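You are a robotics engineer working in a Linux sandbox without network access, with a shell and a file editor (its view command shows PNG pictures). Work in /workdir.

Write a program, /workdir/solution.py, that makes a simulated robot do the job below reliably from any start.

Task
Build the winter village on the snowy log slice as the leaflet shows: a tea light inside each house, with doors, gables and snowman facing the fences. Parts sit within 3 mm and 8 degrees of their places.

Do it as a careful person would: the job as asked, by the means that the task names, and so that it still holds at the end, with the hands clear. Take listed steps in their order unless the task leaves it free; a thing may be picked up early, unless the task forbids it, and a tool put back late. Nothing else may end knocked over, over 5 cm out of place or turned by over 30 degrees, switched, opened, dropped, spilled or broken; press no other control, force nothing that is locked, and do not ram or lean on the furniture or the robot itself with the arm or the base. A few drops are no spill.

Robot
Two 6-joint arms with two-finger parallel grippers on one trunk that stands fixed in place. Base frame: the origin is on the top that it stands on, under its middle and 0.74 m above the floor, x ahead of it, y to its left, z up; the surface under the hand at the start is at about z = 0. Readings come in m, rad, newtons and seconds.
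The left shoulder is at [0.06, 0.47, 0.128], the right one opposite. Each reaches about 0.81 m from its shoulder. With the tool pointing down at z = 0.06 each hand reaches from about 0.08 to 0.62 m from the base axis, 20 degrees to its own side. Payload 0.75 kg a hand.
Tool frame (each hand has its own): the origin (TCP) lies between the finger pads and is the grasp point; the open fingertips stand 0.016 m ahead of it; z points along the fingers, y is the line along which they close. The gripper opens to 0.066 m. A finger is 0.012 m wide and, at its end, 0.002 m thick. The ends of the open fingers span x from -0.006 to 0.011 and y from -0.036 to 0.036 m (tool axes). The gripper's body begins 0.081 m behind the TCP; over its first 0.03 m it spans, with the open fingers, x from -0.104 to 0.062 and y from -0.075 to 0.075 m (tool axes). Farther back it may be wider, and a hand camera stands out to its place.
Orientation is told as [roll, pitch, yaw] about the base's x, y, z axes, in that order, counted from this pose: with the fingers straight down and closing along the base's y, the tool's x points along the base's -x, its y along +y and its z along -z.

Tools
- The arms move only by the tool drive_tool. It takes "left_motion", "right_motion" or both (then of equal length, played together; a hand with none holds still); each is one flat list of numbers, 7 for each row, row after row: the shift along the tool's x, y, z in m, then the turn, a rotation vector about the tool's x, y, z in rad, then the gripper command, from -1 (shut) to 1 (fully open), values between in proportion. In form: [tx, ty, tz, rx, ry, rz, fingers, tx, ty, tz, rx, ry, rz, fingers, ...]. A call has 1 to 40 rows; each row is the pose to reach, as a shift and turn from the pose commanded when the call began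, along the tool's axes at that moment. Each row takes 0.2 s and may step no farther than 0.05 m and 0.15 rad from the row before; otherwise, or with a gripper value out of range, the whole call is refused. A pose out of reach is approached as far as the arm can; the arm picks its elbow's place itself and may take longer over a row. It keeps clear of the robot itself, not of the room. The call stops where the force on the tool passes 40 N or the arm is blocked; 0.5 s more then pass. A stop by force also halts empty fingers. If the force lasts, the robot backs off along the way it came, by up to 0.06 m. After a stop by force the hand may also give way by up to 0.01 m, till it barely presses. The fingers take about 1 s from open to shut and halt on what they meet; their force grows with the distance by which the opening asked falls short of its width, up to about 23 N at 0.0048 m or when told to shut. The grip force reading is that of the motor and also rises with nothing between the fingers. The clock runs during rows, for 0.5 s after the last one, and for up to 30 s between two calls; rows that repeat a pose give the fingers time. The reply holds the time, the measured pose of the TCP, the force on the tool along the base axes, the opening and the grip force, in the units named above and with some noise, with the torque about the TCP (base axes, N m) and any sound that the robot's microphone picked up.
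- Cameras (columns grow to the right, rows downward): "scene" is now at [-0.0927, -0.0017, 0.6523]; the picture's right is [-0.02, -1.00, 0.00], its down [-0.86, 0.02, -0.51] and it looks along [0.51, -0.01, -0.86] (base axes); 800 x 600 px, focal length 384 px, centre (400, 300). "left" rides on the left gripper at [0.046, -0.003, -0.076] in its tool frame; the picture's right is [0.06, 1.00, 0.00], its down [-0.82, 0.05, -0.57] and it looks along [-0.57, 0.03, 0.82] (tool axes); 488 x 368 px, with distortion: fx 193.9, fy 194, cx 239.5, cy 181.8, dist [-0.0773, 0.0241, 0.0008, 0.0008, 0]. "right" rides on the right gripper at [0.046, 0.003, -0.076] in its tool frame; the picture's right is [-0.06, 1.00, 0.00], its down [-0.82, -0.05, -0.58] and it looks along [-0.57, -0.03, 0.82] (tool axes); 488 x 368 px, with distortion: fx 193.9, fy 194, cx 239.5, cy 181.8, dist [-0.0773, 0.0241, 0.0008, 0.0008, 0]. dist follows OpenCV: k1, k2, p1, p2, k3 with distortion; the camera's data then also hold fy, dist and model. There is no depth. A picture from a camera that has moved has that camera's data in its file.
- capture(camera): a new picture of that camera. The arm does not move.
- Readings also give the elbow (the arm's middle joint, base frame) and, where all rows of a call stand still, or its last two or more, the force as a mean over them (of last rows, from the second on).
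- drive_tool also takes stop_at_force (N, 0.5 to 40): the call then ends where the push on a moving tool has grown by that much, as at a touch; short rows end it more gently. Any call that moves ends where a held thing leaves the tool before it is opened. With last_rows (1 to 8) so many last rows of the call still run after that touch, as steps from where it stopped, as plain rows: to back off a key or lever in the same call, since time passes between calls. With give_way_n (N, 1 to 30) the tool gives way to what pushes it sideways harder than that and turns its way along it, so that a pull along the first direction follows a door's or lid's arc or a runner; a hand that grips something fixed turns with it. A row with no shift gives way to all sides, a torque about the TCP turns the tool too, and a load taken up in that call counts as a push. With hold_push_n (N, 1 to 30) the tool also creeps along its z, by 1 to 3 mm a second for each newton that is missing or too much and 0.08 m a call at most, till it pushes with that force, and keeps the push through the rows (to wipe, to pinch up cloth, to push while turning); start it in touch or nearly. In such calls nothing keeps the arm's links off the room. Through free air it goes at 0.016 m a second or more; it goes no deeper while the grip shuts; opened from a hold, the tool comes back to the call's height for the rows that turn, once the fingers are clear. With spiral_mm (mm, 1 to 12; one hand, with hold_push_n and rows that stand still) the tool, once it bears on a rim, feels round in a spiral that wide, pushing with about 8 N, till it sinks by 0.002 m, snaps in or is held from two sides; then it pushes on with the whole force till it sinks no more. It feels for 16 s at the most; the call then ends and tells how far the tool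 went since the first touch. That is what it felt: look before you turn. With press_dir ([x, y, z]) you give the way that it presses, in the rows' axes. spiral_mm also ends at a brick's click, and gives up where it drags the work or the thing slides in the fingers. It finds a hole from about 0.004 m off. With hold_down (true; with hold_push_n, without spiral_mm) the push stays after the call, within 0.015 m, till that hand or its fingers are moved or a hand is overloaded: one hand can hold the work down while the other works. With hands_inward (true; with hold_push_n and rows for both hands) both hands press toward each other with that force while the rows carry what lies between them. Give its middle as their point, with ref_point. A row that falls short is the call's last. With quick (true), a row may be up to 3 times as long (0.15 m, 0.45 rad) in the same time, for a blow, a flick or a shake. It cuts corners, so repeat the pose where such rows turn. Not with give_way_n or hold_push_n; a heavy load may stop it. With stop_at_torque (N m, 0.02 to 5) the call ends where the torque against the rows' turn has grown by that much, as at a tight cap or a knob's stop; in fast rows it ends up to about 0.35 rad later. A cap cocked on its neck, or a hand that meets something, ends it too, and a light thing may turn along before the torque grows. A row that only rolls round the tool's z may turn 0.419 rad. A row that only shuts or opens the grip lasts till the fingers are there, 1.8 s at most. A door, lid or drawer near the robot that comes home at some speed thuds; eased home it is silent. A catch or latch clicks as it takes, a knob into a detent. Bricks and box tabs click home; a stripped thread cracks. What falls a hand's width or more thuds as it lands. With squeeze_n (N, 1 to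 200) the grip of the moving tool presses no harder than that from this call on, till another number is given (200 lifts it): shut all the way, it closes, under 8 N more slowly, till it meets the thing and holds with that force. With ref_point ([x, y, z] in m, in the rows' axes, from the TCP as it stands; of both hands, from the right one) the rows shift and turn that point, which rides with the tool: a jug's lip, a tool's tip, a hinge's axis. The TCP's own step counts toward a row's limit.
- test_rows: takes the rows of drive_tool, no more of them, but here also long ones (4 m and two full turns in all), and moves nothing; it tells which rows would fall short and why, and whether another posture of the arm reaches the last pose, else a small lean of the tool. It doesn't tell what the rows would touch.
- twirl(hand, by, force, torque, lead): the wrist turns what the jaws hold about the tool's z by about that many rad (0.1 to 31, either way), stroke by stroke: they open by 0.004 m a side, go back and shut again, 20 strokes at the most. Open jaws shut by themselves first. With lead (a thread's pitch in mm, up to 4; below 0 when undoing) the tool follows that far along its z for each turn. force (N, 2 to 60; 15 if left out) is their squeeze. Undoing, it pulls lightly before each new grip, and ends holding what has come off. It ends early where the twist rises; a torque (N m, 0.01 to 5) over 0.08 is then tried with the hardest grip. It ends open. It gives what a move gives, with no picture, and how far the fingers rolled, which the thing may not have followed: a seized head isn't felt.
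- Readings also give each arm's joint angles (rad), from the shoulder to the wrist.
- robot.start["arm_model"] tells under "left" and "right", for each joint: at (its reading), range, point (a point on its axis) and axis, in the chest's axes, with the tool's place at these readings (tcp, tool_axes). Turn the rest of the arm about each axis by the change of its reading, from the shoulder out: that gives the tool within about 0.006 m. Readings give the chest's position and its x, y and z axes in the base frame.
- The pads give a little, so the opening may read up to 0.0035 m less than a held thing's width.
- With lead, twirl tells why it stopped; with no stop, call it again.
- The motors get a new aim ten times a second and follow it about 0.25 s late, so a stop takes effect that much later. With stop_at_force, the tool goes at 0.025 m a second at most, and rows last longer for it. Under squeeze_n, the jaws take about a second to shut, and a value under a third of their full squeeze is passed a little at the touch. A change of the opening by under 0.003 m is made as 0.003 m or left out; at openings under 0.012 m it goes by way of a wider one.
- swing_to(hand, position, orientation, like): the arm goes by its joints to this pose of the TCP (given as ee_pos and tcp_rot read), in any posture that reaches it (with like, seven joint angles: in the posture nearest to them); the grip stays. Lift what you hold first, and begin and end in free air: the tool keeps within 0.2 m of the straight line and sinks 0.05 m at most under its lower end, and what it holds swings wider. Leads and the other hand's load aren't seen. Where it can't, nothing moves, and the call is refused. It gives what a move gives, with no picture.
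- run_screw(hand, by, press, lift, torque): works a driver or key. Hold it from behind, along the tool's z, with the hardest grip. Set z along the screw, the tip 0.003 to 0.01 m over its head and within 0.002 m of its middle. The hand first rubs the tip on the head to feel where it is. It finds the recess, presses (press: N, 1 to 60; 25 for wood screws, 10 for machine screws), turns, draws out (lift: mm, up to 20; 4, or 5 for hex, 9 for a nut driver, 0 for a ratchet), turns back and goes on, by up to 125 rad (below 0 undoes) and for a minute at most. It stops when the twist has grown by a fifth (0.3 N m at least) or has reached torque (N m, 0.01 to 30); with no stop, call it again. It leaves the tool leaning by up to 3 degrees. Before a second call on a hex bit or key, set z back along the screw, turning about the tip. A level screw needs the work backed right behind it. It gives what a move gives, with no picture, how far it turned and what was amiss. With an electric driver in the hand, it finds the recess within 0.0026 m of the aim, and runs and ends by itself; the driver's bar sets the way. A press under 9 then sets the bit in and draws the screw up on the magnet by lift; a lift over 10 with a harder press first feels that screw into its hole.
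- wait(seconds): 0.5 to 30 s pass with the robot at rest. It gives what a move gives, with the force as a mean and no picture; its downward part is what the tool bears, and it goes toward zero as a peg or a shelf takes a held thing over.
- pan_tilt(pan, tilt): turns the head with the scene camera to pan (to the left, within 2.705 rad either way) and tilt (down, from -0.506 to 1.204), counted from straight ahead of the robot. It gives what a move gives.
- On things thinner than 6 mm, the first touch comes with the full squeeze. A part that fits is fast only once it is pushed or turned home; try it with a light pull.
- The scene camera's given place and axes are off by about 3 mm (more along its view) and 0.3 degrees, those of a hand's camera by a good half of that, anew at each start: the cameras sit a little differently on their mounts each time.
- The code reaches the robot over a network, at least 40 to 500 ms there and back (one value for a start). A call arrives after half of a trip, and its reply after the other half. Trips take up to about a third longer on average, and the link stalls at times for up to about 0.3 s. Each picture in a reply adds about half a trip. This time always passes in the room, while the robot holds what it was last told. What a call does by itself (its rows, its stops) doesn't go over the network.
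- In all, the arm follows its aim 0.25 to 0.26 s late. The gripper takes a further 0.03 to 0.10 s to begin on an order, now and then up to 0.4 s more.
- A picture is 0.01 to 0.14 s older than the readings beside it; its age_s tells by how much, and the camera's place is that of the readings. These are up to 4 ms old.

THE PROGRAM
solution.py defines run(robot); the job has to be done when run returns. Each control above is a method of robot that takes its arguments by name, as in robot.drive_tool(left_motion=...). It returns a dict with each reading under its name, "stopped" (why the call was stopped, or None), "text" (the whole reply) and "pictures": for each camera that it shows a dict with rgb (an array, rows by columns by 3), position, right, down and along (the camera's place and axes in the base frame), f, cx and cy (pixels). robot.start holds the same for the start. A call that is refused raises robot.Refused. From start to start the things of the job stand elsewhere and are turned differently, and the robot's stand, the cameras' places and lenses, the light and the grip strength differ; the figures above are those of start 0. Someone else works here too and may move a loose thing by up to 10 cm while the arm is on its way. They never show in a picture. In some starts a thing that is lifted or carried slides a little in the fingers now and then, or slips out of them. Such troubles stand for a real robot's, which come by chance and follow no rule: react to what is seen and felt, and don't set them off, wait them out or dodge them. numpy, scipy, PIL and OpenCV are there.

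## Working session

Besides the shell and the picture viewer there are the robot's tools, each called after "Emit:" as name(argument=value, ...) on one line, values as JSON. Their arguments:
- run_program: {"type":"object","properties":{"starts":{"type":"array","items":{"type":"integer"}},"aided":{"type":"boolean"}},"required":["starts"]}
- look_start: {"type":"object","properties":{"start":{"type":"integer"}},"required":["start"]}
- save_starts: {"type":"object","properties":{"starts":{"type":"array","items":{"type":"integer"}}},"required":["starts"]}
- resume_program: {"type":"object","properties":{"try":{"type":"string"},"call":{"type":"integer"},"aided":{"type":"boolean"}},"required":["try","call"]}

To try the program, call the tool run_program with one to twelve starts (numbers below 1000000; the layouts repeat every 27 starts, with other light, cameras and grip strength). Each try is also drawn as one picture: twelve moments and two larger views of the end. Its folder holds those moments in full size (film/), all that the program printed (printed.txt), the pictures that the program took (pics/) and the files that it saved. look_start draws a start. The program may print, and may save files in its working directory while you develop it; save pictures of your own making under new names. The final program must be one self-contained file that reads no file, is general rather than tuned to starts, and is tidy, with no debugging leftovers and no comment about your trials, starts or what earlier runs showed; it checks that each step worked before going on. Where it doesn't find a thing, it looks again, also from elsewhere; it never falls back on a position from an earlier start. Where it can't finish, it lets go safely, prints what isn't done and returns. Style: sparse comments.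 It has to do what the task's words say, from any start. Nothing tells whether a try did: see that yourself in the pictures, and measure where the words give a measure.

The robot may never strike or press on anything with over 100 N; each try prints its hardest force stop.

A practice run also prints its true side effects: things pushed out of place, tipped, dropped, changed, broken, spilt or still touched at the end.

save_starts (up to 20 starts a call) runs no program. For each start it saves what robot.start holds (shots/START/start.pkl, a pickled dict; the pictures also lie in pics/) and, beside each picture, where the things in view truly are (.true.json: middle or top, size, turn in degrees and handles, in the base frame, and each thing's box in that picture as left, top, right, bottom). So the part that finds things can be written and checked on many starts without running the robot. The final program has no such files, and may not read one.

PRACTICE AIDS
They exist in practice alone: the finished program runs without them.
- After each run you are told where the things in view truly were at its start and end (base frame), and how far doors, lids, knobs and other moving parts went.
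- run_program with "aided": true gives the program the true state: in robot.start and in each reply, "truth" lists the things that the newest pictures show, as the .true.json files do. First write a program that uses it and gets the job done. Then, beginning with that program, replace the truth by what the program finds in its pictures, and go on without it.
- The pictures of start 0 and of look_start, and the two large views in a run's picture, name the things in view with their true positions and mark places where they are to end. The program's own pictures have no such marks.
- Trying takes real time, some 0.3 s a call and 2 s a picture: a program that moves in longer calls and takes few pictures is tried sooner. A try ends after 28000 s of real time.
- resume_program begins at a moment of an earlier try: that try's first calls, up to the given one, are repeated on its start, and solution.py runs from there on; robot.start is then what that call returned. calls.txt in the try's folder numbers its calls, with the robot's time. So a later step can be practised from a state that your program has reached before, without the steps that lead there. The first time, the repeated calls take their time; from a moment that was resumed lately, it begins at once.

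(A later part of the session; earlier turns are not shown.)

View /workdir/runs/004_start1/film.png

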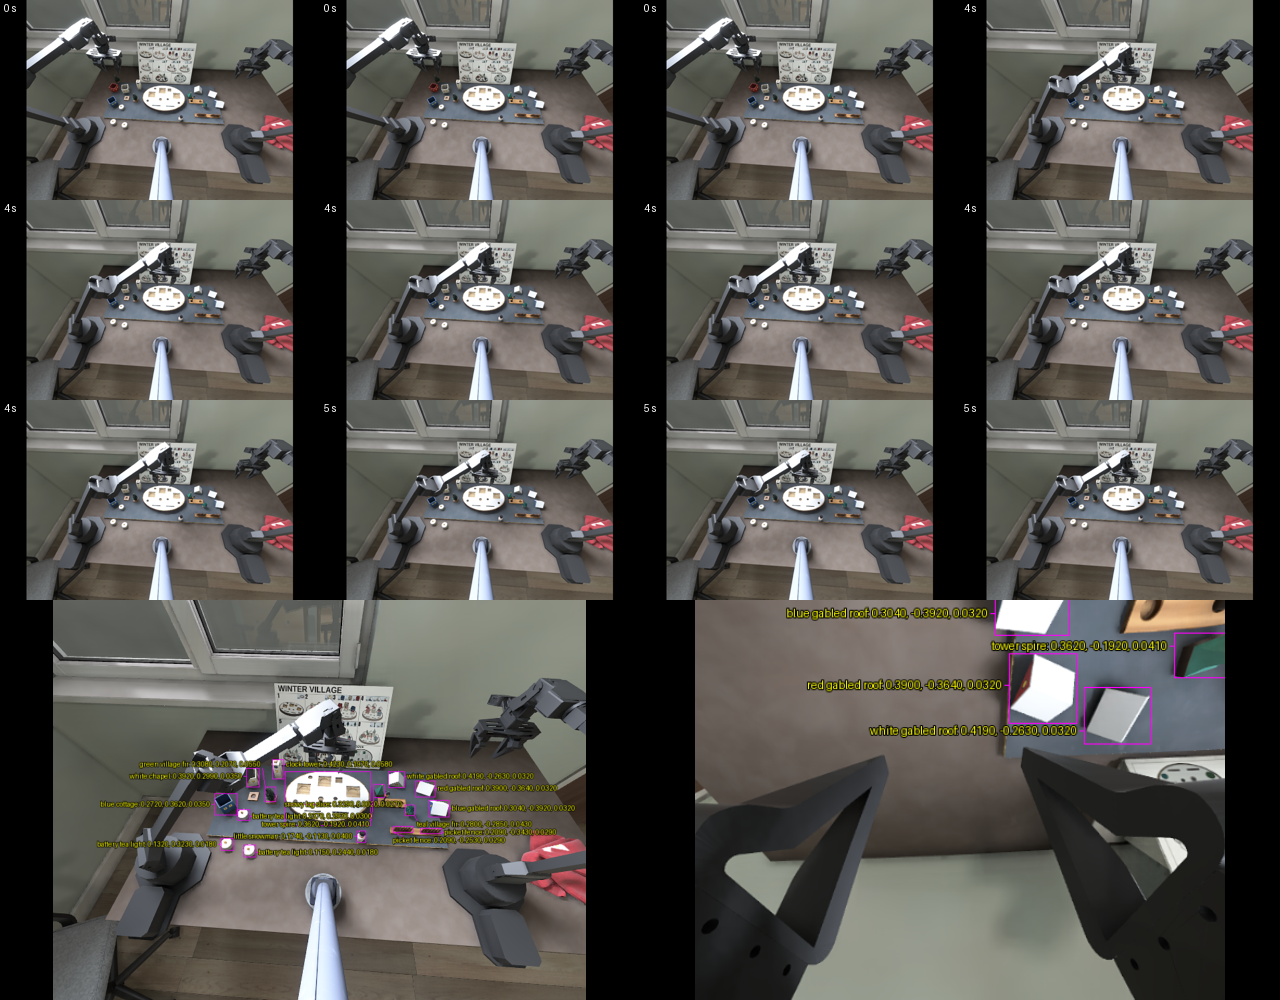

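View /tmp/a.png

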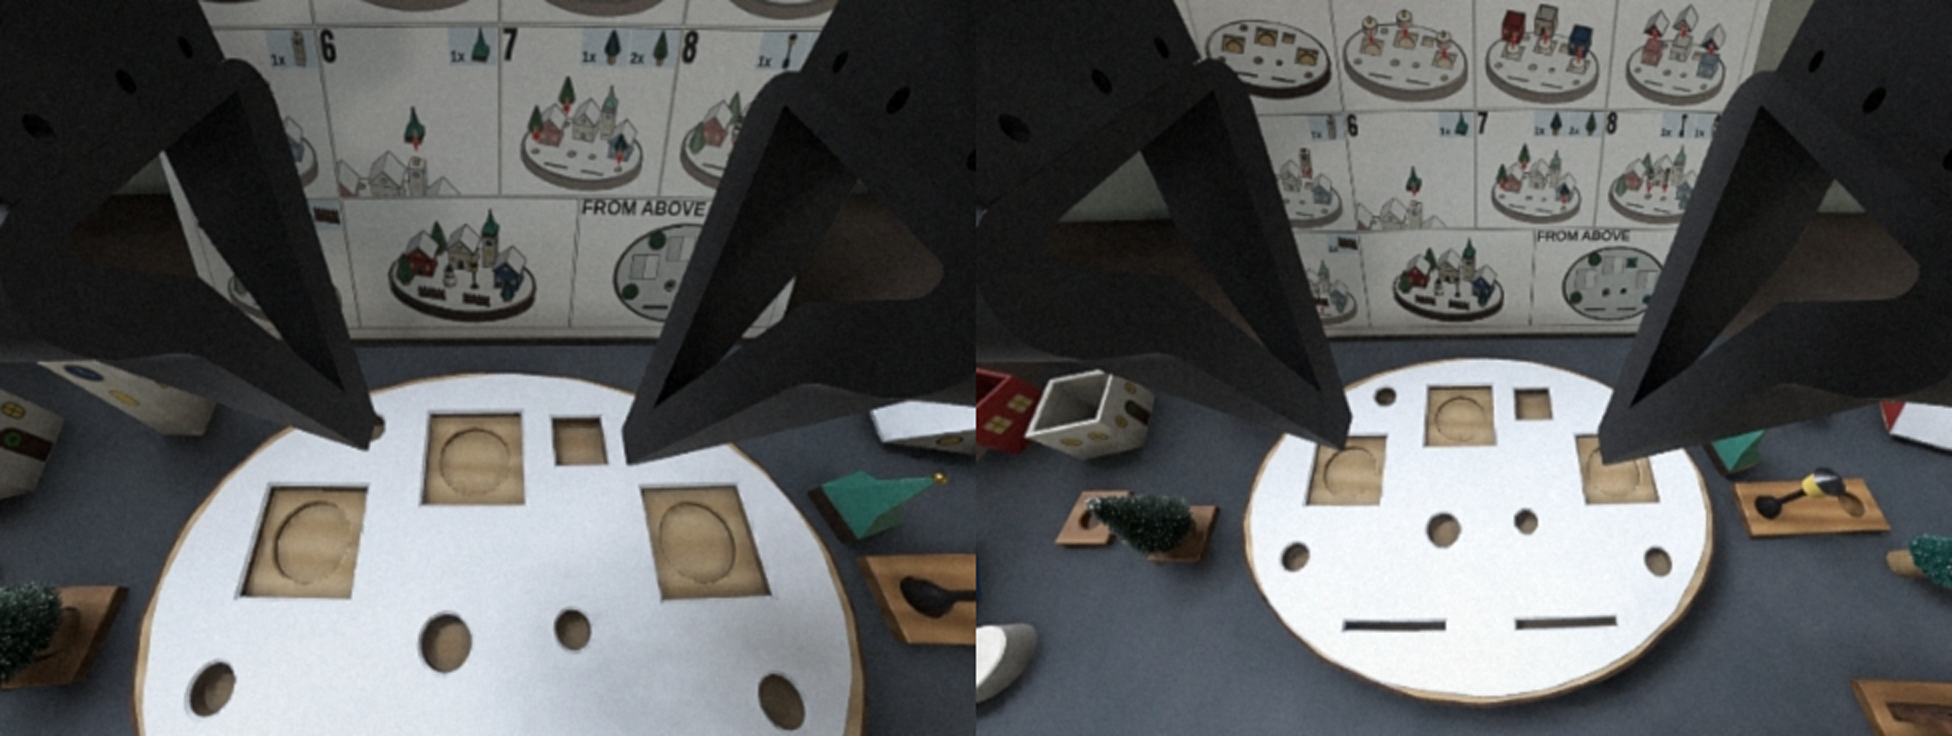

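```bash
mkdir -p /workdir/dev; cd /workdir; cat > dev/kin0.py <<'E'
import numpy as np, pickle, time, os
from scipy.spatial.transform import Rotation as Rot
R0=np.diag([-1.,1,-1])
def rot(rpy): return Rot.from_euler('xyz',rpy).as_matrix()@R0
def rpy(R): return Rot.from_matrix(R@R0).as_euler('xyz')
def T_(R,p):
    T=np.eye(4);T[:3,:3]=R;T[:3,3]=p;return T
def inv(T): return T_(T[:3,:3].T,-T[:3,:3].T@T[:3,3])
def Rz(a): c,s=np.cos(a),np.sin(a); return np.array([[c,-s,0],[s,c,0],[0,0,1]])
def Ry(a): c,s=np.cos(a),np.sin(a); return np.array([[c,0,s],[0,1,0],[-s,0,c]])
def Rx(a): c,s=np.cos(a),np.sin(a); return np.array([[1,0,0],[0,c,-s],[0,s,c]])
L1,B1,L2,L3=np.hypot(.3,.05955),np.arctan2(.05955,.3),.3,.1997
SH={'left':np.array([.06,.47,.1281]),'right':np.array([.06,-.47,.1281])}
SG={'left':np.array([-1,1,1,-1,1,-1.]),'right':np.ones(6)}
LO=np.array([-3.054,-1.815,.035,-3.054,-1.8326,-3.054]);HI=np.array([3.054,1.2217,3.107,3.054,2.199,3.054])
def fk(h,q):
    R=Rz(q[0]);p=SH[h]+R@Ry(q[1]+B1)@[0,0,L1]
    R=R@Ry(q[1]+q[2]);p=p+R[:,2]*L2
    R=R@Rz(q[3])@Ry(q[4])@Rz(q[5])
    return T_(R,p+R[:,2]*L3)
def ik(h,T,near=None):
    w=T[:3,3]-T[:3,2]*L3-SH[h]
    q0=np.arctan2(w[1],w[0]);r=np.hypot(w[0],w[1]);d=np.hypot(r,w[2])
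    c=(d*d-L1*L1-L2*L2)/(2*L1*L2)
    if abs(c)>1: return None
    e=np.arccos(c);a=np.arctan2(r,w[2])-np.arctan2(L2*np.sin(e),L1+L2*c)
    M=(Rz(q0)@Ry(a+e)).T@T[:3,:3]
    q=np.array([q0,a-B1,e+B1,np.arctan2(M[1,2],M[0,2]),np.arccos(np.clip(M[2,2],-1,1)),np.arctan2(M[2,1],-M[2,0])])
    return q
def ok(q): return q is not None and (q>LO+.02).all() and (q<HI-.02).all()
class Bot:
    def __init__(s,robot):
        s.r=robot;s.last=robot.start;s.cmd={h:s.T(h) for h in SH};s.g={h:1 for h in SH};s.log=[];s.pics=[]
    def T(s,h): return T_(rot(s.last[h+'_tcp_rot']),s.last[h+'_ee_pos'])
    def q(s,h): return np.array(s.last[h+'_joint angles'])[[0,1,3,4,5,6]]*SG[h]
    def swing(s,h,T):
        q=ik(h,T)
        if not ok(q): print('unreachable',h,T[:3,3],q); return False
        like=np.insert(q*SG[h],2,0)
        try: s.last=s.r.swing_to(hand=h,position=T[:3,3].tolist(),orientation=rpy(T[:3,:3]).tolist(),like=like.tolist())
        except s.r.Refused as e: print('refused',e); return False
        s.cmd[h]=T.copy(); return True
    def rows(s,h,Ts,g=None,**k):
        if g is not None: s.g[h]=g
        I=inv(s.cmd[h]);m=[]
        for T in Ts:
            D=I@T;m+=[*D[:3,3],*Rot.from_matrix(D[:3,:3]).as_rotvec(),s.g[h]]
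        s.last=s.r.drive_tool(**{h+'_motion':[float(x) for x in m]},**k);s.cmd[h]=Ts[-1].copy()
        if s.last['stopped']: print('stopped',s.last['stopped'])
    def jmove(s,h,q,extra=0,step=.04,**k):
        q0=ik(h,s.cmd[h]);n=1
        while True:
            Ts=[fk(h,q0+(q-q0)*(i+1)/n) for i in range(n)]
            P=[s.cmd[h]]+Ts
            if all(np.linalg.norm(a[:3,3]-b[:3,3])<step and Rot.from_matrix(a[:3,:3].T@b[:3,:3]).magnitude()<.14 for a,b in zip(P,P[1:])): break
            n+=1
        Ts+=[Ts[-1]]*extra
        for i in range(0,len(Ts),20): s.rows(h,Ts[i:i+20],**k)
    def cap(s,c,tag=''):
        r=s.r.capture(camera=c);p=dict(r['pictures'][c]);p['cam']=c;p['tag']=tag
        p['read']={k:v for k,v in s.last.items() if k not in('pictures','text','truth')};p['truth']=r.get('truth');p['cmd']={h:s.cmd[h].copy() for h in SH}
        s.pics.append(p);return p
    def save(s): pickle.dump(dict(pics=s.pics,log=s.log),open('data.pkl','wb'))
def cam_tool(p,h):
    r=p['read'];T=T_(rot(r[h+'_tcp_rot']),r[h+'_ee_pos'])
    return inv(T)@T_(np.array([p['right'],p['down'],p['along']]).T,p['position'])
def look(target,dist,yaw,pitch,drop=.3):
    """tool pose whose camera sees target `drop` rad off its axis towards the picture top"""
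    R=Rz(yaw)@Ry(pitch)@R0
    a=np.radians(35)-drop
    d=R@[-np.sin(a),0,np.cos(a)]
    c=np.array(target)-d*dist
    return T_(R,c-R@[.046,0,-.076])
E
cat > solution.py <<'E'
import sys; sys.path.insert(0,'/workdir/dev')
from kin0 import *
np.set_printoptions(precision=4,suppress=True,linewidth=150)
def run(robot):
    b=Bot(robot)
    for h in SH: print(h,fk(h,b.q(h))-b.T(h), ik(h,b.T(h))-b.q(h))
    h='left'
    b.swing(h,T_(rot([0,0,0]),[.33,.06,.16]))
    q=ik(h,b.cmd[h])
    t=time.time()
    seq=[0,1,2,3,4,5,6,8,10,9,8,7,6,5,4,3,2,1,0,-2,-4,-8,-7,-6,-5,-4,-3,-2,-1,0]
    for k in seq:
        qq=q+np.array([1,1,1,1,1,1])*k*.003
        b.rows(h,[fk(h,qq)])
        print(k,(ik(h,b.T(h))-q)*1000,(b.q(h)-qq)*1000,b.last['time_s'],b.last[h+'_wrist_force'])
    print(time.time()-t)
    for i in range(4):
        b.last=robot.wait(seconds=2); print('w',(ik(h,b.T(h))-q)*1000)
    for k in [20,0,-20,0,60,0,-40,0]:
        qq=q+np.array([1,-1,1,1,1,1])*k*.003
        b.jmove(h,qq)
        print(k,(ik(h,b.T(h))-qq)*1000,b.last['time_s'],b.last[h+'_wrist_force'])
        b.last=robot.wait(seconds=.5); print('   w',(ik(h,b.T(h))-qq)*1000)
        b.cap(h)
    b.save()
E
```

```text
(no output)
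```

Emit:
run_program(starts=[1])

```text
start 1: the program ran to its end; ended at 56 s after 59 calls; force stops 0; side effects: none; picture: runs/005_start1/film.png
truly, at the start (base frame, m): snowy log slice middle [0.329, 0.002, 0.027], turned -90.0 degrees; battery tea light middle [0.132, 0.323, 0.018], turned -25.0 degrees; red cottage middle [0.396, 0.389, 0.035], turned 77.0 degrees; red gabled roof middle [0.39, -0.364, 0.032], turned 159.0 degrees; battery tea light middle [0.115, 0.244, 0.018], turned -9.0 degrees; white chapel middle [0.392, 0.299, 0.035], turned 14.0 degrees; white gabled roof middle [0.419, -0.263, 0.032], turned -100.0 degrees; battery tea light middle [0.237, 0.293, 0.03], turned 27.0 degrees; blue cottage middle [0.272, 0.362, 0.035], turned 131.0 degrees; blue gabled roof middle [0.304, -0.392, 0.032], turned 174.0 degrees; clock tower middle [0.423, 0.197, 0.058], turned -90.0 degrees; tower spire middle [0.362, -0.192, 0.041], turned -165.0 degrees; green village fir middle [0.475, 0.385, 0.055], turned -138.0 degrees; green village fir middle [0.308, 0.207, 0.055], turned -90.0 degrees; teal village fir middle [0.28, -0.285, 0.043], turned 17.0 degrees; picket fence middle [0.209, -0.253, 0.029], turned -90.0 degrees
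truly, at the end (base frame, m): snowy log slice middle [0.329, 0.002, 0.027], turned -90.0 degrees; battery tea light middle [0.132, 0.323, 0.018], turned -25.0 degrees; red cottage middle [0.396, 0.389, 0.035], turned 77.0 degrees; red gabled roof middle [0.39, -0.364, 0.032], turned 159.0 degrees; battery tea light middle [0.115, 0.244, 0.018], turned -9.0 degrees; white chapel middle [0.392, 0.299, 0.035], turned 14.0 degrees; white gabled roof middle [0.419, -0.263, 0.032], turned -100.0 degrees; battery tea light middle [0.237, 0.293, 0.03], turned 27.0 degrees; blue cottage middle [0.272, 0.362, 0.035], turned 131.0 degrees; blue gabled roof middle [0.304, -0.392, 0.032], turned 174.0 degrees; clock tower middle [0.423, 0.197, 0.058], turned -90.0 degrees; tower spire middle [0.362, -0.192, 0.041], turned -165.0 degrees; green village fir middle [0.475, 0.385, 0.055], turned -138.0 degrees; green village fir middle [0.308, 0.207, 0.055], turned -90.0 degrees; teal village fir middle [0.28, -0.285, 0.043], turned 17.0 degrees; picket fence middle [0.209, -0.253, 0.029], turned -90.0 degrees
   3.468   9.4434] 19.1 [0.0, -0.5, -1.4]
-8 [-21.205   20.8566  -8.1072 -21.4038 -24.0497 -16.4181] [ 1.4434 44.4597 14.4797  1.      1.468   7.4434] 19.9 [1.4, -1.3, -1.4]
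-7 [-22.0092  18.7892  -5.9778 -21.849  -28.5777 -17.1522] [-1.5566 41.4597 11.4797 -2.     -3.532   4.4434] 20.8 [0.3, 0.0, -1.8]
-6 [-22.2281  19.441   -7.4522 -17.685  -26.8493 -18.5328] [-4.5566 38.4597  9.4797 -1.     -6.532   1.4434] 21.8 [0.8, -0.5, -0.5]
-5 [-19.1139  18.5902  -5.4315 -17.8763 -20.7727 -16.4651] [-3.5566 35.4597  6.4797 -2.     -2.532  -0.5566] 22.6 [-0.5, -1.4, -1.2]
-4 [-14.6229  19.4977  -7.5978 -17.9093 -19.4337 -11.9959] [-3.5566 32.4597  3.4797 -5.     -5.532   0.4434] 23.4 [2.6, -3.3, 0.7]
-3 [-11.4252  20.8958  -6.309  -12.8028 -12.2802  -8.9727] [-2.5566 29.4597  4.4797 -5.     -5.532   0.4434] 24.2 [2.5, -2.8, 0.2]
-2 [-10.256   19.6831   0.0035  -7.5727 -14.8129  -9.9417] [-3.5566 26.4597  4.4797 -3.     -8.532  -2.5566] 25.0 [1.2, -2.8, 1.3]
-1 [-4.2646 19.7961  0.9241 -6.8441 -1.9264 -3.925 ] [-1.5566 23.4597  3.4797 -4.      2.468   0.4434] 25.9 [-0.7, 0.8, -1.0]
0 [-0.9026 19.9256  2.0731 -2.3614 -0.1032 -0.7002] [-1.5566 20.4597  2.4797 -3.      1.468  -1.5566] 26.7 [2.1, -2.9, 1.0]
13.163944721221924
w [-0.9026 19.9256  2.0731 -2.3614 -0.1032 -0.7002]
w [-0.9026 19.9256  2.0731 -2.3614 -0.1032 -0.7002]
w [-0.9026 19.9256  2.0731 -2.3614 -0.1032 -0.7002]
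w [-0.9026 19.9256  2.0731 -2.3614 -0.1032 -0.7002]
20 [ -4.0398  43.4971   3.7561  -1.7401 -12.2222  -2.8844] 38.1 [2.8, -3.6, 0.3]
   w [ -3.9155  43.2109   4.7046  -0.5351 -11.2859  -2.7709]
0 [-1.0139  1.1035 21.3444  4.5858 -2.725  -1.1164] 40.3 [-2.7, 3.2, -0.8]
   w [-1.8545  2.9096 18.3844  4.5691 -1.5672 -1.9511]
-20 [-0.1422 -5.0098 26.9557  6.9604 -1.8914  0.5738] 42.6 [-2.7, 3.3, -1.2]
   w [-1.3509 -3.0617 24.0147  7.0132 -0.9639 -0.6892]
0 [-2.7031 41.4392  1.4041 -8.1605 -4.0959 -3.9216] 44.9 [2.5, -3.8, 0.6]
   w [-2.5825 37.4909 10.691  -4.7608 -8.0049 -1.9303]
60 [-3.7204 42.7063 -4.4198 -5.4847 -5.8966 -2.5621] 47.5 [2.4, -2.9, 1.1]
   w [-3.2286 40.7928 -0.9193 -2.6423 -3.2587 -1.6626]
0 [ 0.7054  1.5402 14.4116  5.9147 11.2699 -1.3219] 50.2 [-3.7, 2.1, -0.9]
   w [ 0.2563  2.9793 13.5858  1.7819  2.5875 -2.7229]
-40 [-0.3422 -4.1512 29.4178  8.9937 -2.3146  1.7341] 52.6 [-2.1, 3.8, -0.9]
   w [-0.6404 -3.9599 28.9548  4.9739 -5.6627  1.7266]
0 [-2.388  44.3888  4.503  -2.8114 -8.9929 -8.8544] 55.1 [3.1, -3.8, 0.3]
   w [ -1.4511  42.3829   9.5509  -2.2306 -11.1927  -7.9306]
```

```bash
cd /workdir; head -32 runs/005_start1/printed.txt | cut -c1-150 | sed 's/\] \[.*\] \([0-9.]*\) \[/] \1 [/'
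```

```text
left [[ 0.      0.0006 -0.0009 -0.0002]
 [ 0.0006 -0.      0.0015  0.0005]
 [ 0.0009  0.0015  0.     -0.0002]
 [ 0.      0.      0.      0.    ]] [-0.0005  0.0004 -0.001  -0.0006 -0.001  -0.0012]
right [[ 0.     -0.0002 -0.0024 -0.0004]
 [-0.0002  0.      0.001  -0.    ]
 [ 0.0024  0.001   0.     -0.    ]
 [ 0.      0.      0.      0.    ]] [ 0.0007 -0.0003  0.0002 -0.001  -0.0023  0.001 ]
0 [ 2.9959  1.3158 17.313   1.8919  0.5132  3.0094] 2.4 [-1.9, 3.7, -0.3]
1 [ 3.227   5.3289 16.4279  3.0022 -0.9485  3.2056] 3.2 [-1.8, 2.6, -0.4]
2 [ 3.5719 13.6771 12.9253  2.7093  6.4067  3.7108] 4.0 [-2.6, 4.1, -2.0]
3 [ 5.5407 15.9602 11.6042  7.7663  9.323   5.5265] 4.8 [-1.7, 2.6, -0.3]
4 [ 8.5684 17.2667 12.2628  9.0042 12.5999  8.5938] 5.6 [-1.0, 0.7, 1.3]
5 [12.6981 23.1726 14.3627 12.0649 19.51   12.8906] 6.6 [0.2, 0.9, 0.4]
6 [14.8283 23.0126 19.478  15.8243 18.1022 14.871 ] 7.5 [0.4, -0.2, 2.2]
8 [21.4186 25.7439 27.8342 19.863  17.7057 19.4204] 8.3 [0.2, -0.9, 0.9]
10 [27.1196 34.1268 29.5968 28.9057 23.3677 24.9789] 9.1 [-0.6, -0.1, 0.3]
9 [27.321  34.7805 32.8173 27.6718 30.0646 24.7145] 10.1 [-1.9, 2.6, -0.8]
8 [27.594  34.667  32.6946 24.8451 26.1873 24.9815] 10.9 [-1.1, 2.9, -0.2]
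7 [22.9824 34.7649 28.7695 23.5619 23.4662 21.2138] 11.7 [-1.0, 0.2, 0.8]
6 [22.1557 35.5317 26.6964 20.2329 23.4303 21.5846] 12.5 [-2.0, 2.9, -0.9]
5 [16.4094 33.9395 29.0047 20.1419 16.4718 14.5308] 13.3 [1.1, -1.1, -0.2]
4 [14.7246 35.1873 27.3682 15.6309  6.6359 14.7665] 14.1 [2.2, -2.2, -0.4]
3 [10.8259 34.7938 23.4633 12.5642  6.8486 10.9913] 14.9 [-1.6, 2.3, -1.2]
2 [10.0988 34.8487 23.8816  8.0671  3.3528 10.4639] 15.8 [0.7, -0.4, -0.2]
1 [ 4.8807 35.9007 14.5243  8.4063  5.3066  7.0992] 16.7 [-1.0, 1.9, -0.9]
0 [ 2.9945 35.829  14.6442  2.2011 -3.8807  5.3614] 17.5 [1.3, -2.4, -0.1]
-2 [-1.9552 35.6097 15.5241 -2.7191 -9.8252  0.6062] 18.3 [1.1, -0.6, -0.9]
-4 [ -8.6834  35.3149   2.0332 -10.852  -10.0085  -4.9592] 19.1 [0.0, -0.5, -1.4]
-8 [-21.205   20.8566  -8.1072 -21.4038 -24.0497 -16.4181] 19.9 [1.4, -1.3, -1.4]
-7 [-22.0092  18.7892  -5.9778 -21.849  -28.5777 -17.1522] 20.8 [0.3, 0.0, -1.8]
-6 [-22.2281  19.441   -7.4522 -17.685  -26.8493 -18.5328] 21.8 [0.8, -0.5, -0.5]
```

```bash
cd /workdir; python3 - <<'E'
import re,numpy as np
np.set_printoptions(precision=1,suppress=True,linewidth=150)
for l in open('runs/005_start1/printed.txt').read().split('\n')[8:38]:
    m=re.match(r'(-?\d+) \[(.*?)\] \[(.*?)\]',l)
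    k=int(m[1]);e=np.array(m[3].split(),float)
    print(k*3,e+k*3,e)
E
```

```text
0 [ 2.4  1.5 17.5  2.  -0.5  4.4] [ 2.4  1.5 17.5  2.  -0.5  4.4]
3 [ 2.4  4.5 16.5  2.  -0.5  4.4] [-0.6  1.5 13.5 -1.  -3.5  1.4]
6 [ 4.4 13.5 12.5  2.   6.5  4.4] [-1.6  7.5  6.5 -4.   0.5 -1.6]
9 [ 5.4 15.5 10.5  7.   8.5  5.4] [-3.6  6.5  1.5 -2.  -0.5 -3.6]
12 [ 9.4 17.5 12.5  9.  13.5  9.4] [-2.6  5.5  0.5 -3.   1.5 -2.6]
15 [12.4 24.5 12.5 10.  20.5 12.4] [-2.6  9.5 -2.5 -5.   5.5 -2.6]
18 [14.4 24.5 17.5 16.  20.5 14.4] [-3.6  6.5 -0.5 -2.   2.5 -3.6]
24 [21.4 25.5 26.5 19.  19.5 21.4] [-2.6  1.5  2.5 -5.  -4.5 -2.6]
30 [28.4 32.5 31.5 26.  22.5 26.4] [-1.6  2.5  1.5 -4.  -7.5 -3.6]
27 [28.4 34.5 31.5 26.  31.5 26.4] [ 1.4  7.5  4.5 -1.   4.5 -0.6]
24 [28.4 34.5 31.5 24.  27.5 26.4] [ 4.4 10.5  7.5  0.   3.5  2.4]
21 [23.4 34.5 26.5 23.  26.5 21.4] [ 2.4 13.5  5.5  2.   5.5  0.4]
18 [21.4 34.5 26.5 19.  24.5 21.4] [ 3.4 16.5  8.5  1.   6.5  3.4]
15 [16.4 34.5 26.5 19.  17.5 16.4] [ 1.4 19.5 11.5  4.   2.5  1.4]
12 [14.4 34.5 26.5 14.   8.5 16.4] [ 2.4 22.5 14.5  2.  -3.5  4.4]
9 [11.4 36.5 23.5 12.   8.5 12.4] [ 2.4 27.5 14.5  3.  -0.5  3.4]
6 [11.4 36.5 23.5  7.   5.5 12.4] [ 5.4 30.5 17.5  1.  -0.5  6.4]
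3 [ 5.4 36.5 14.5  7.   5.5  7.4] [ 2.4 33.5 11.5  4.   2.5  4.4]
0 [ 2.4 36.5 14.5  2.  -3.5  5.4] [ 2.4 36.5 14.5  2.  -3.5  5.4]
-6 [-1.6 36.5 14.5 -3.  -8.5  2.4] [ 4.4 42.5 20.5  3.  -2.5  8.4]
-12 [ -8.6  36.5   2.5 -12.   -8.5  -2.6] [ 3.4 48.5 14.5  0.   3.5  9.4]
-24 [-22.6  20.5  -9.5 -23.  -22.5 -16.6] [ 1.4 44.5 14.5  1.   1.5  7.4]
-21 [-22.6  20.5  -9.5 -23.  -24.5 -16.6] [-1.6 41.5 11.5 -2.  -3.5  4.4]
-18 [-22.6  20.5  -8.5 -19.  -24.5 -16.6] [-4.6 38.5  9.5 -1.  -6.5  1.4]
-15 [-18.6  20.5  -8.5 -17.  -17.5 -15.6] [-3.6 35.5  6.5 -2.  -2.5 -0.6]
-12 [-15.6  20.5  -8.5 -17.  -17.5 -11.6] [-3.6 32.5  3.5 -5.  -5.5  0.4]
-9 [-11.6  20.5  -4.5 -14.  -14.5  -8.6] [-2.6 29.5  4.5 -5.  -5.5  0.4]
-6 [ -9.6  20.5  -1.5  -9.  -14.5  -8.6] [-3.6 26.5  4.5 -3.  -8.5 -2.6]
-3 [-4.6 20.5  0.5 -7.  -0.5 -2.6] [-1.6 23.5  3.5 -4.   2.5  0.4]
0 [-1.6 20.5  2.5 -3.   1.5 -1.6] [-1.6 20.5  2.5 -3.   1.5 -1.6]
```

```bash
cd /workdir; cat > solution.py <<'E'
import sys; sys.path.insert(0,'/workdir/dev')
from kin0 import *
np.set_printoptions(precision=1,suppress=True,linewidth=150)
def run(robot):
    sys.stdout=open('log.txt','w',buffering=1)
    b=Bot(robot)
    h='left'
    T0=T_(rot([0,0,0]),[.33,.06,.13])
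    b.swing(h,T0)
    q0=ik(h,T0)
    def rep(n): print(n,'pos',(b.T(h)[:3,3]-T0[:3,3])*1000,'rot',rpy(b.T(h)[:3,:3])*1000,'q',(b.q(h)-ik(h,b.cmd[h]))*1000,b.last['time_s'])
    rep('sw')
    for i in range(3): b.rows(h,[b.cmd[h]]); rep('zero')
    for i in range(3): b.rows(h,[b.cmd[h]]*5); rep('zero5')
    for i in range(5): b.rows(h,[T_(np.eye(3),[1e-5,0,0])@b.cmd[h]]); rep('tiny')
    for i in range(8): b.rows(h,[T_(np.eye(3),[5e-4,0,0])@b.cmd[h]]); rep('x.5')
    for i in range(8): b.rows(h,[T_(np.eye(3),[0,0,-1e-3])@b.cmd[h]]); rep('z-1')
    for i in range(6): b.rows(h,[T_(np.eye(3),[0,0,-1e-3*(j+1)/4])@b.cmd[h] for j in range(4)]); rep('z-1/4')
    for i in range(4): b.rows(h,[T_(np.eye(3),[0,0,-2e-3])@b.cmd[h]],stop_at_force=10); rep('z-2f')
    for i in range(3): b.rows(h,[T_(np.eye(3),[0,0,1e-2*(j+1)/4])@b.cmd[h] for j in range(4)]); rep('z+10')
    b.swing(h,T_(rot([0,0,0]),[.33,.2,.25]))
    # close-ups
    def shot(h,tgt,d,yaw,pitch,tag,drop=.35):
        T=look(tgt,d,np.radians(yaw),np.radians(pitch),drop)
        q=ik(h,T)
        if not ok(q): print('skip',tag,yaw,pitch); return
        cur=b.cmd[h]
        up=T_(np.eye(3),[0,0,.04])
        if b.swing(h,T): b.last=robot.wait(seconds=.5); b.cap(h,tag)
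    for yaw,pitch,d in [(0,0,.25),(0,15,.22),(-60,0,.25),(-60,15,.2),(-90,10,.2),(-130,10,.2),(180,20,.2),(60,10,.22),(100,20,.22),(0,-15,.2),(-60,-20,.2)]:
        shot('left',[.33,.02,.042],d,yaw,pitch,'slice')
    for y in (.09,0,-.09):
        for z in (.24,.14):
            T=T_(rot([0,-.9,0]),[.45,y,z])
            if b.swing('left',T): b.cap('left','leaf')
    b.swing(h,T_(rot([0,0,0]),[.3,.4,.25]))
    for yaw,pitch,d in [(0,0,.25),(0,15,.22),(60,0,.25),(60,15,.2),(90,10,.2),(130,10,.2),(180,20,.2),(-60,10,.22),(-100,20,.22),(0,-15,.2),(60,-20,.2)]:
        shot('right',[.33,-.02,.042],d,yaw,pitch,'slice')
    b.save()
E
```

```text
(no output)
```

Emit:
run_program(starts=[1])

```text
start 1: the program ran to its end; ended at 101 s after 99 calls; force stops 0; side effects: none; picture: runs/006_start1/film.png
truly, at the start (base frame, m): snowy log slice middle [0.329, 0.002, 0.027], turned -90.0 degrees; battery tea light middle [0.132, 0.323, 0.018], turned -25.0 degrees; red cottage middle [0.396, 0.389, 0.035], turned 77.0 degrees; red gabled roof middle [0.39, -0.364, 0.032], turned 159.0 degrees; battery tea light middle [0.115, 0.244, 0.018], turned -9.0 degrees; white chapel middle [0.392, 0.299, 0.035], turned 14.0 degrees; white gabled roof middle [0.419, -0.263, 0.032], turned -100.0 degrees; battery tea light middle [0.237, 0.293, 0.03], turned 27.0 degrees; blue cottage middle [0.272, 0.362, 0.035], turned 131.0 degrees; blue gabled roof middle [0.304, -0.392, 0.032], turned 174.0 degrees; clock tower middle [0.423, 0.197, 0.058], turned -90.0 degrees; tower spire middle [0.362, -0.192, 0.041], turned -165.0 degrees; green village fir middle [0.475, 0.385, 0.055], turned -138.0 degrees; green village fir middle [0.308, 0.207, 0.055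], turned -90.0 degrees; teal village fir middle [0.28, -0.285, 0.043], turned 17.0 degrees; picket fence middle [0.209, -0.253, 0.029], turned -90.0 degrees
truly, at the end (base frame, m): snowy log slice middle [0.329, 0.002, 0.027], turned -90.0 degrees; battery tea light middle [0.132, 0.323, 0.018], turned -25.0 degrees; red cottage middle [0.396, 0.389, 0.035], turned 77.0 degrees; red gabled roof middle [0.39, -0.364, 0.032], turned 159.0 degrees; battery tea light middle [0.115, 0.244, 0.018], turned -9.0 degrees; white chapel middle [0.392, 0.299, 0.035], turned 14.0 degrees; white gabled roof middle [0.419, -0.263, 0.032], turned -100.0 degrees; battery tea light middle [0.237, 0.293, 0.03], turned 27.0 degrees; blue cottage middle [0.272, 0.362, 0.035], turned 131.0 degrees; blue gabled roof middle [0.304, -0.392, 0.032], turned 174.0 degrees; clock tower middle [0.423, 0.197, 0.058], turned -90.0 degrees; tower spire middle [0.362, -0.192, 0.041], turned -165.0 degrees; green village fir middle [0.475, 0.385, 0.055], turned -138.0 degrees; green village fir middle [0.308, 0.207, 0.055], turned -90.0 degrees; teal village fir middle [0.28, -0.285, 0.043], turned 17.0 degrees; picket fence middle [0.209, -0.253, 0.029], turned -90.0 degrees
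```

```bash
cd /workdir; cat $(ls -d runs/*/ | tail -1)log.txt
```

```text
sw pos [-1.1  5.  -5.2] rot [17.  9. -2.] q [ 2.4 -0.1 19.2  2.   2.3  4.4] 1.6
zero pos [-0.9  4.3 -5.6] rot [17.  9. -0.] q [ 2.4  1.9 17.2  2.   0.3  4.4] 2.4
zero pos [-0.9  4.3 -5.5] rot [17.  9. -0.] q [ 2.4  1.9 17.2  2.   0.3  4.4] 3.2
zero pos [-0.9  4.3 -5.5] rot [17.  9. -0.] q [ 2.4  1.9 17.2  2.   0.3  4.4] 4.0
zero5 pos [-0.9  4.3 -5.5] rot [17.  9. -0.] q [ 2.4  1.9 17.2  2.   0.3  4.4] 5.7
zero5 pos [-0.9  4.3 -5.5] rot [17.  9. -0.] q [ 2.4  1.9 17.2  2.   0.3  4.4] 7.3
zero5 pos [-0.9  4.3 -5.5] rot [17.  9. -0.] q [ 2.4  1.9 17.2  2.   0.3  4.4] 8.9
tiny pos [-0.9  4.3 -5.5] rot [17.  9. -0.] q [ 2.4  1.9 17.3  2.   0.3  4.4] 9.7
tiny pos [-0.9  4.3 -5.5] rot [17.  9. -0.] q [ 2.4  1.9 17.3  2.   0.2  4.4] 10.5
tiny pos [-0.9  4.2 -5.5] rot [17.  9. -0.] q [ 2.4  1.8 17.3  2.   0.2  4.4] 11.3
tiny pos [-0.9  4.2 -5.5] rot [17.  9. -0.] q [ 2.4  1.8 17.4  2.   0.2  4.4] 12.1
tiny pos [-0.9  4.2 -5.5] rot [17.  9. -0.] q [ 2.4  1.8 17.4  2.   0.2  4.4] 12.9
x.5 pos [-0.9  4.2 -5.5] rot [17.  9. -0.] q [ 1.5  0.7 19.1  2.  -0.5  3.5] 13.7
x.5 pos [-0.8  4.2 -5.5] rot [16.  7.  0.] q [ 0.7 -0.3 20.9  2.  -1.2  2.7] 14.5
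x.5 pos [-0.6  3.8 -5.4] rot [16.  7.  0.] q [-0.2 -1.4 20.6  2.  -1.9  1.8] 15.3
x.5 pos [-0.5  3.5 -6.2] rot [16.  7.  0.] q [-1.   0.6 20.4  2.  -2.6  1. ] 16.1
x.5 pos [-0.4  3.2 -5.9] rot [16.  7.  0.] q [-1.9 -0.5 21.2  2.  -3.3  0.1] 16.9
x.5 pos [-0.3  3.1 -6.3] rot [16.  7.  0.] q [-2.7 -1.6 22.9  2.  -4.  -0.7] 17.7
x.5 pos [-0.1  3.1 -6.2] rot [16.  7.  0.] q [-3.6 -2.7 24.7  2.  -4.7 -1.6] 18.5
x.5 pos [ 1.1  2.2 -5.9] rot [12.  5.  0.] q [-2.4  0.3 19.5  2.  -5.4 -2.4] 19.4
z-1 pos [ 1.6  2.4 -6.3] rot [12.  5.  0.] q [-2.4  0.8 16.9  2.  -4.3 -1.4] 20.2
z-1 pos [ 1.9  2.3 -7.7] rot [14.  7.  0.] q [-2.4  2.4 14.3  2.  -1.2 -1.4] 21.1
z-1 pos [ 2.2  1.8 -8.1] rot [12.  5.  0.] q [-2.4  1.9 11.7  2.  -1.2 -1.4] 21.9
z-1 pos [ 2.3  1.8 -8.1] rot [12.  5.  0.] q [-2.4  1.4  9.1  2.   1.9 -1.4] 22.7
z-1 pos [ 2.6  1.3 -7.9] rot [9. 4. 0.] q [-2.4  0.9  6.6  2.   0.9 -1.4] 23.5
z-1 pos [ 3.   0.8 -8.3] rot [ 5.  2. -0.] q [-2.4  0.4  6.1  2.  -1.1 -1.4] 24.3
z-1 pos [ 2.9  0.5 -9.4] rot [5. 0. 0.] q [-2.4 -0.1  6.6  2.  -1.  -1.4] 25.1
z-1 pos [  3.3   0.5 -11. ] rot [7. 1. 0.] q [-2.4  3.4  4.1  2.  -0.  -1.4] 25.9
z-1/4 pos [  3.3   0.5 -11.1] rot [7. 1. 0.] q [-2.4  2.8  1.6  2.   3.  -1.4] 27.3
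z-1/4 pos [  3.    1.  -13.5] rot [ 9.  1. -0.] q [-2.4  3.3  8.1  2.  -1.  -1.4] 28.7
z-1/4 pos [  3.1   0.9 -13.5] rot [7. 1. 0.] q [-1.4  2.7  5.7  2.  -0.  -1.4] 30.1
z-1/4 pos [  3.3   0.5 -13.7] rot [5. 0. 0.] q [-1.4  2.2  3.2  2.   1.  -1.4] 31.6
z-1/4 pos [  2.7   1.2 -16.5] rot [9. 2. 0.] q [-1.4  1.6  8.8  2.  -3.  -1.4] 33.0
z-1/4 pos [  2.8   1.  -16.5] rot [7. 2. 0.] q [-1.4  1.   6.4  2.  -0.  -1.4] 34.4
z-2f pos [  3.1   0.6 -17.9] rot [5. 0. 0.] q [-1.4  1.8  3.7  2.   0.9 -1.4] 35.2
z-2f pos [  3.    0.7 -20. ] rot [5. 0. 0.] q [-1.4  0.6  6.   2.  -2.2 -1.4] 36.0
z-2f pos [  2.5   1.5 -22.1] rot [7. 2. 0.] q [-1.4 -0.7  8.4  2.  -1.3 -1.4] 36.8
z-2f pos [  3.1   0.9 -23.2] rot [6. 0. 0.] q [-1.4 -0.1  5.8  2.   1.6 -1.4] 37.6
z+10 pos [  2.1   2.4 -20.3] rot [14.  7.  0.] q [-1.4  6.2 18.2  2.  -7.  -1.4] 39.0
z+10 pos [  2.6   2.6 -13.6] rot [19.  9.  0.] q [-1.4 11.4 19.3  2.  -9.2 -1.4] 40.4
z+10 pos [ 2.7  1.6 -4.6] rot [21. 10.  0.] q [-1.4 15.4 16.1  2.  -9.1 -1.4] 41.8
skip slice 0 15
skip slice -60 15
skip slice -90 10
unreachable left [ 0.5 -0.1  0.2] None
unreachable left [ 0.5 -0.1  0.1] None
skip slice 0 15
skip slice 60 15
skip slice 90 10
```

```bash
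cd /workdir; cat > dev/viz.py <<'E'
import numpy as np, cv2, pickle, glob, json
def camT(p):
    T=np.eye(4);R=np.array([p['right'],p['down'],p['along']]).T
    u,_,v=np.linalg.svd(R);T[:3,:3]=u@v;T[:3,3]=p['position'];return T
def proj(p,T,P):
    X=(np.asarray(P,float)-T[:3,3])@T[:3,:3];x=X[...,0]/X[...,2];y=X[...,1]/X[...,2]
    if 'dist' in p:
        k1,k2,p1,p2,k3=p['dist'];r=x*x+y*y;s=1+r*(k1+r*(k2+r*k3))
        x,y=x*s+2*p1*x*y+p2*(r+2*x*x),y*s+p1*(r+2*y*y)+2*p2*x*y
    return np.stack([x*p['f']+p['cx'],y*p.get('fy',p['f'])+p['cy']],-1)
def ortho(p,T,z,x0,x1,y0,y1,res):
    xs=np.arange(x1,x0,-res);ys=np.arange(y1,y0,-res)
    P=np.stack([*np.meshgrid(xs,ys,indexing='ij'),np.full((len(xs),len(ys)),z)],-1)
    uv=proj(p,T,P).astype(np.float32)
    return cv2.remap(p['rgb'],uv[...,0],uv[...,1],cv2.INTER_CUBIC)
def save(n,im): cv2.imwrite(n,np.ascontiguousarray(im[...,::-1]))
def grid(ims,n):
    H=max(i.shape[0] for i in ims);W=max(i.shape[1] for i in ims)
    ims=[cv2.copyMakeBorder(i,0,H-i.shape[0],0,W-i.shape[1],cv2.BORDER_CONSTANT) for i in ims]
    ims=ims+[np.zeros_like(ims[0])]*(-len(ims)%n)
    return np.vstack([np.hstack(ims[i:i+n]) for i in range(0,len(ims),n)])
def lab(im,t):
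    im=np.ascontiguousarray(im);cv2.putText(im,str(t),(3,14),0,.5,(255,255,0),1);return im
def lastrun(): return sorted(glob.glob('/workdir/runs/*/'))[-1]
def start(s): return pickle.load(open(f'/workdir/shots/{s}/start.pkl','rb'))
def truth(s):
    seen={}
    for c in ['scene','left','right']:
        for t in json.load(open(f'/workdir/shots/{s}/pics/000_{c}.true.json'))['things']: seen[(t['name'],tuple(t['centre']))]=t
    return list(seen.values())
E
cd dev; python3 - <<'E'
from viz import *
acc=[];ref=None;W=[]
for s in range(31):
    p=start(s)['pictures']['scene'];c=[t for t in truth(s) if 'slice' in t['name']][0]['centre']
    o=ortho(p,camT(p),.042,c[0]-.125,c[0]+.125,c[1]-.17,c[1]+.17,.0005).astype(np.float32)
    acc.append(o)
ref=acc[7].mean(2)
out=[]
for s,o in enumerate(acc):
    M=np.eye(2,3,dtype=np.float32)
    g=cv2.GaussianBlur(o.mean(2),(0,0),5)
    mask=np.zeros(ref.shape,np.uint8);cv2.ellipse(mask,(340,270),(290,190),0,0,360,1,-1)
    try:
        _,M=cv2.findTransformECC(cv2.GaussianBlur(ref,(0,0),5),g,M,cv2.MOTION_AFFINE,(3,100,1e-6),mask,1)
        cc,M=cv2.findTransformECC(ref,o.mean(2),M,cv2.MOTION_AFFINE,(3,100,1e-6),mask,3)
    except Exception as e: continue
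    if cc>.9: W.append(M);out.append(o)
Mm=np.mean(W,0);print(len(W),Mm,np.std(W,0))
A=np.linalg.inv(np.vstack([Mm,[0,0,1]]))
ims=[cv2.warpAffine(o,(np.vstack([M,[0,0,1]])@A)[:2],o.shape[1::-1],flags=cv2.WARP_INVERSE_MAP|cv2.INTER_LINEAR) for o,M in zip(out,W)]
m=np.median(ims,0).clip(0,255).astype(np.uint8);np.save('/tmp/sl.npy',m)
g=m[...,2];b=(g<170).astype(np.uint8)
n,l,st,ce=cv2.connectedComponentsWithStats(b)
for i in range(1,n):
    x,y,w,h,a=st[i]
    if a>50: print('x',125-(y+h/2-.5)*.5,'y',170-(x+w/2-.5)*.5,'size',h*.5,w*.5)
save('/tmp/a.png',cv2.resize(m,None,fx=1.5,fy=1.5))
d=pickle.load(open(lastrun()+'data.pkl','rb'))
save('/tmp/b.png',grid([lab(p['rgb'][::-1,::-1],i) for i,p in enumerate(d['pics'])],5))
E
```

```text
31 [[ 0.99748784  0.0013857   0.17225021]
 [-0.00101799  0.9966438   0.728     ]] [[4.0500374e-03 3.0827292e-03 5.9062071e+00]
 [3.3196369e-03 4.6987594e-03 6.9254184e+00]]
x 0.25 y 0.25 size 250.0 340.0
x 60.5 y 13.25 size 48.5 49.0
x 76.25 y 69.25 size 16.0 16.0
x 68.75 y -41.0 size 26.0 26.5
x 20.5 y 89.5 size 48.5 48.5
x 21.75 y -93.0 size 42.0 48.5
x -2.75 y -72.75 size 5.0 6.0
x -15.75 y -29.0 size 13.0 13.5
x -19.75 y 23.25 size 19.0 20.0
x -36.0 y 113.25 size 15.5 16.0
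x -42.0 y -107.0 size 15.5 15.5
x -72.25 y 49.0 size 5.0 56.5
x -72.0 y -47.0 size 4.5 56.5
```

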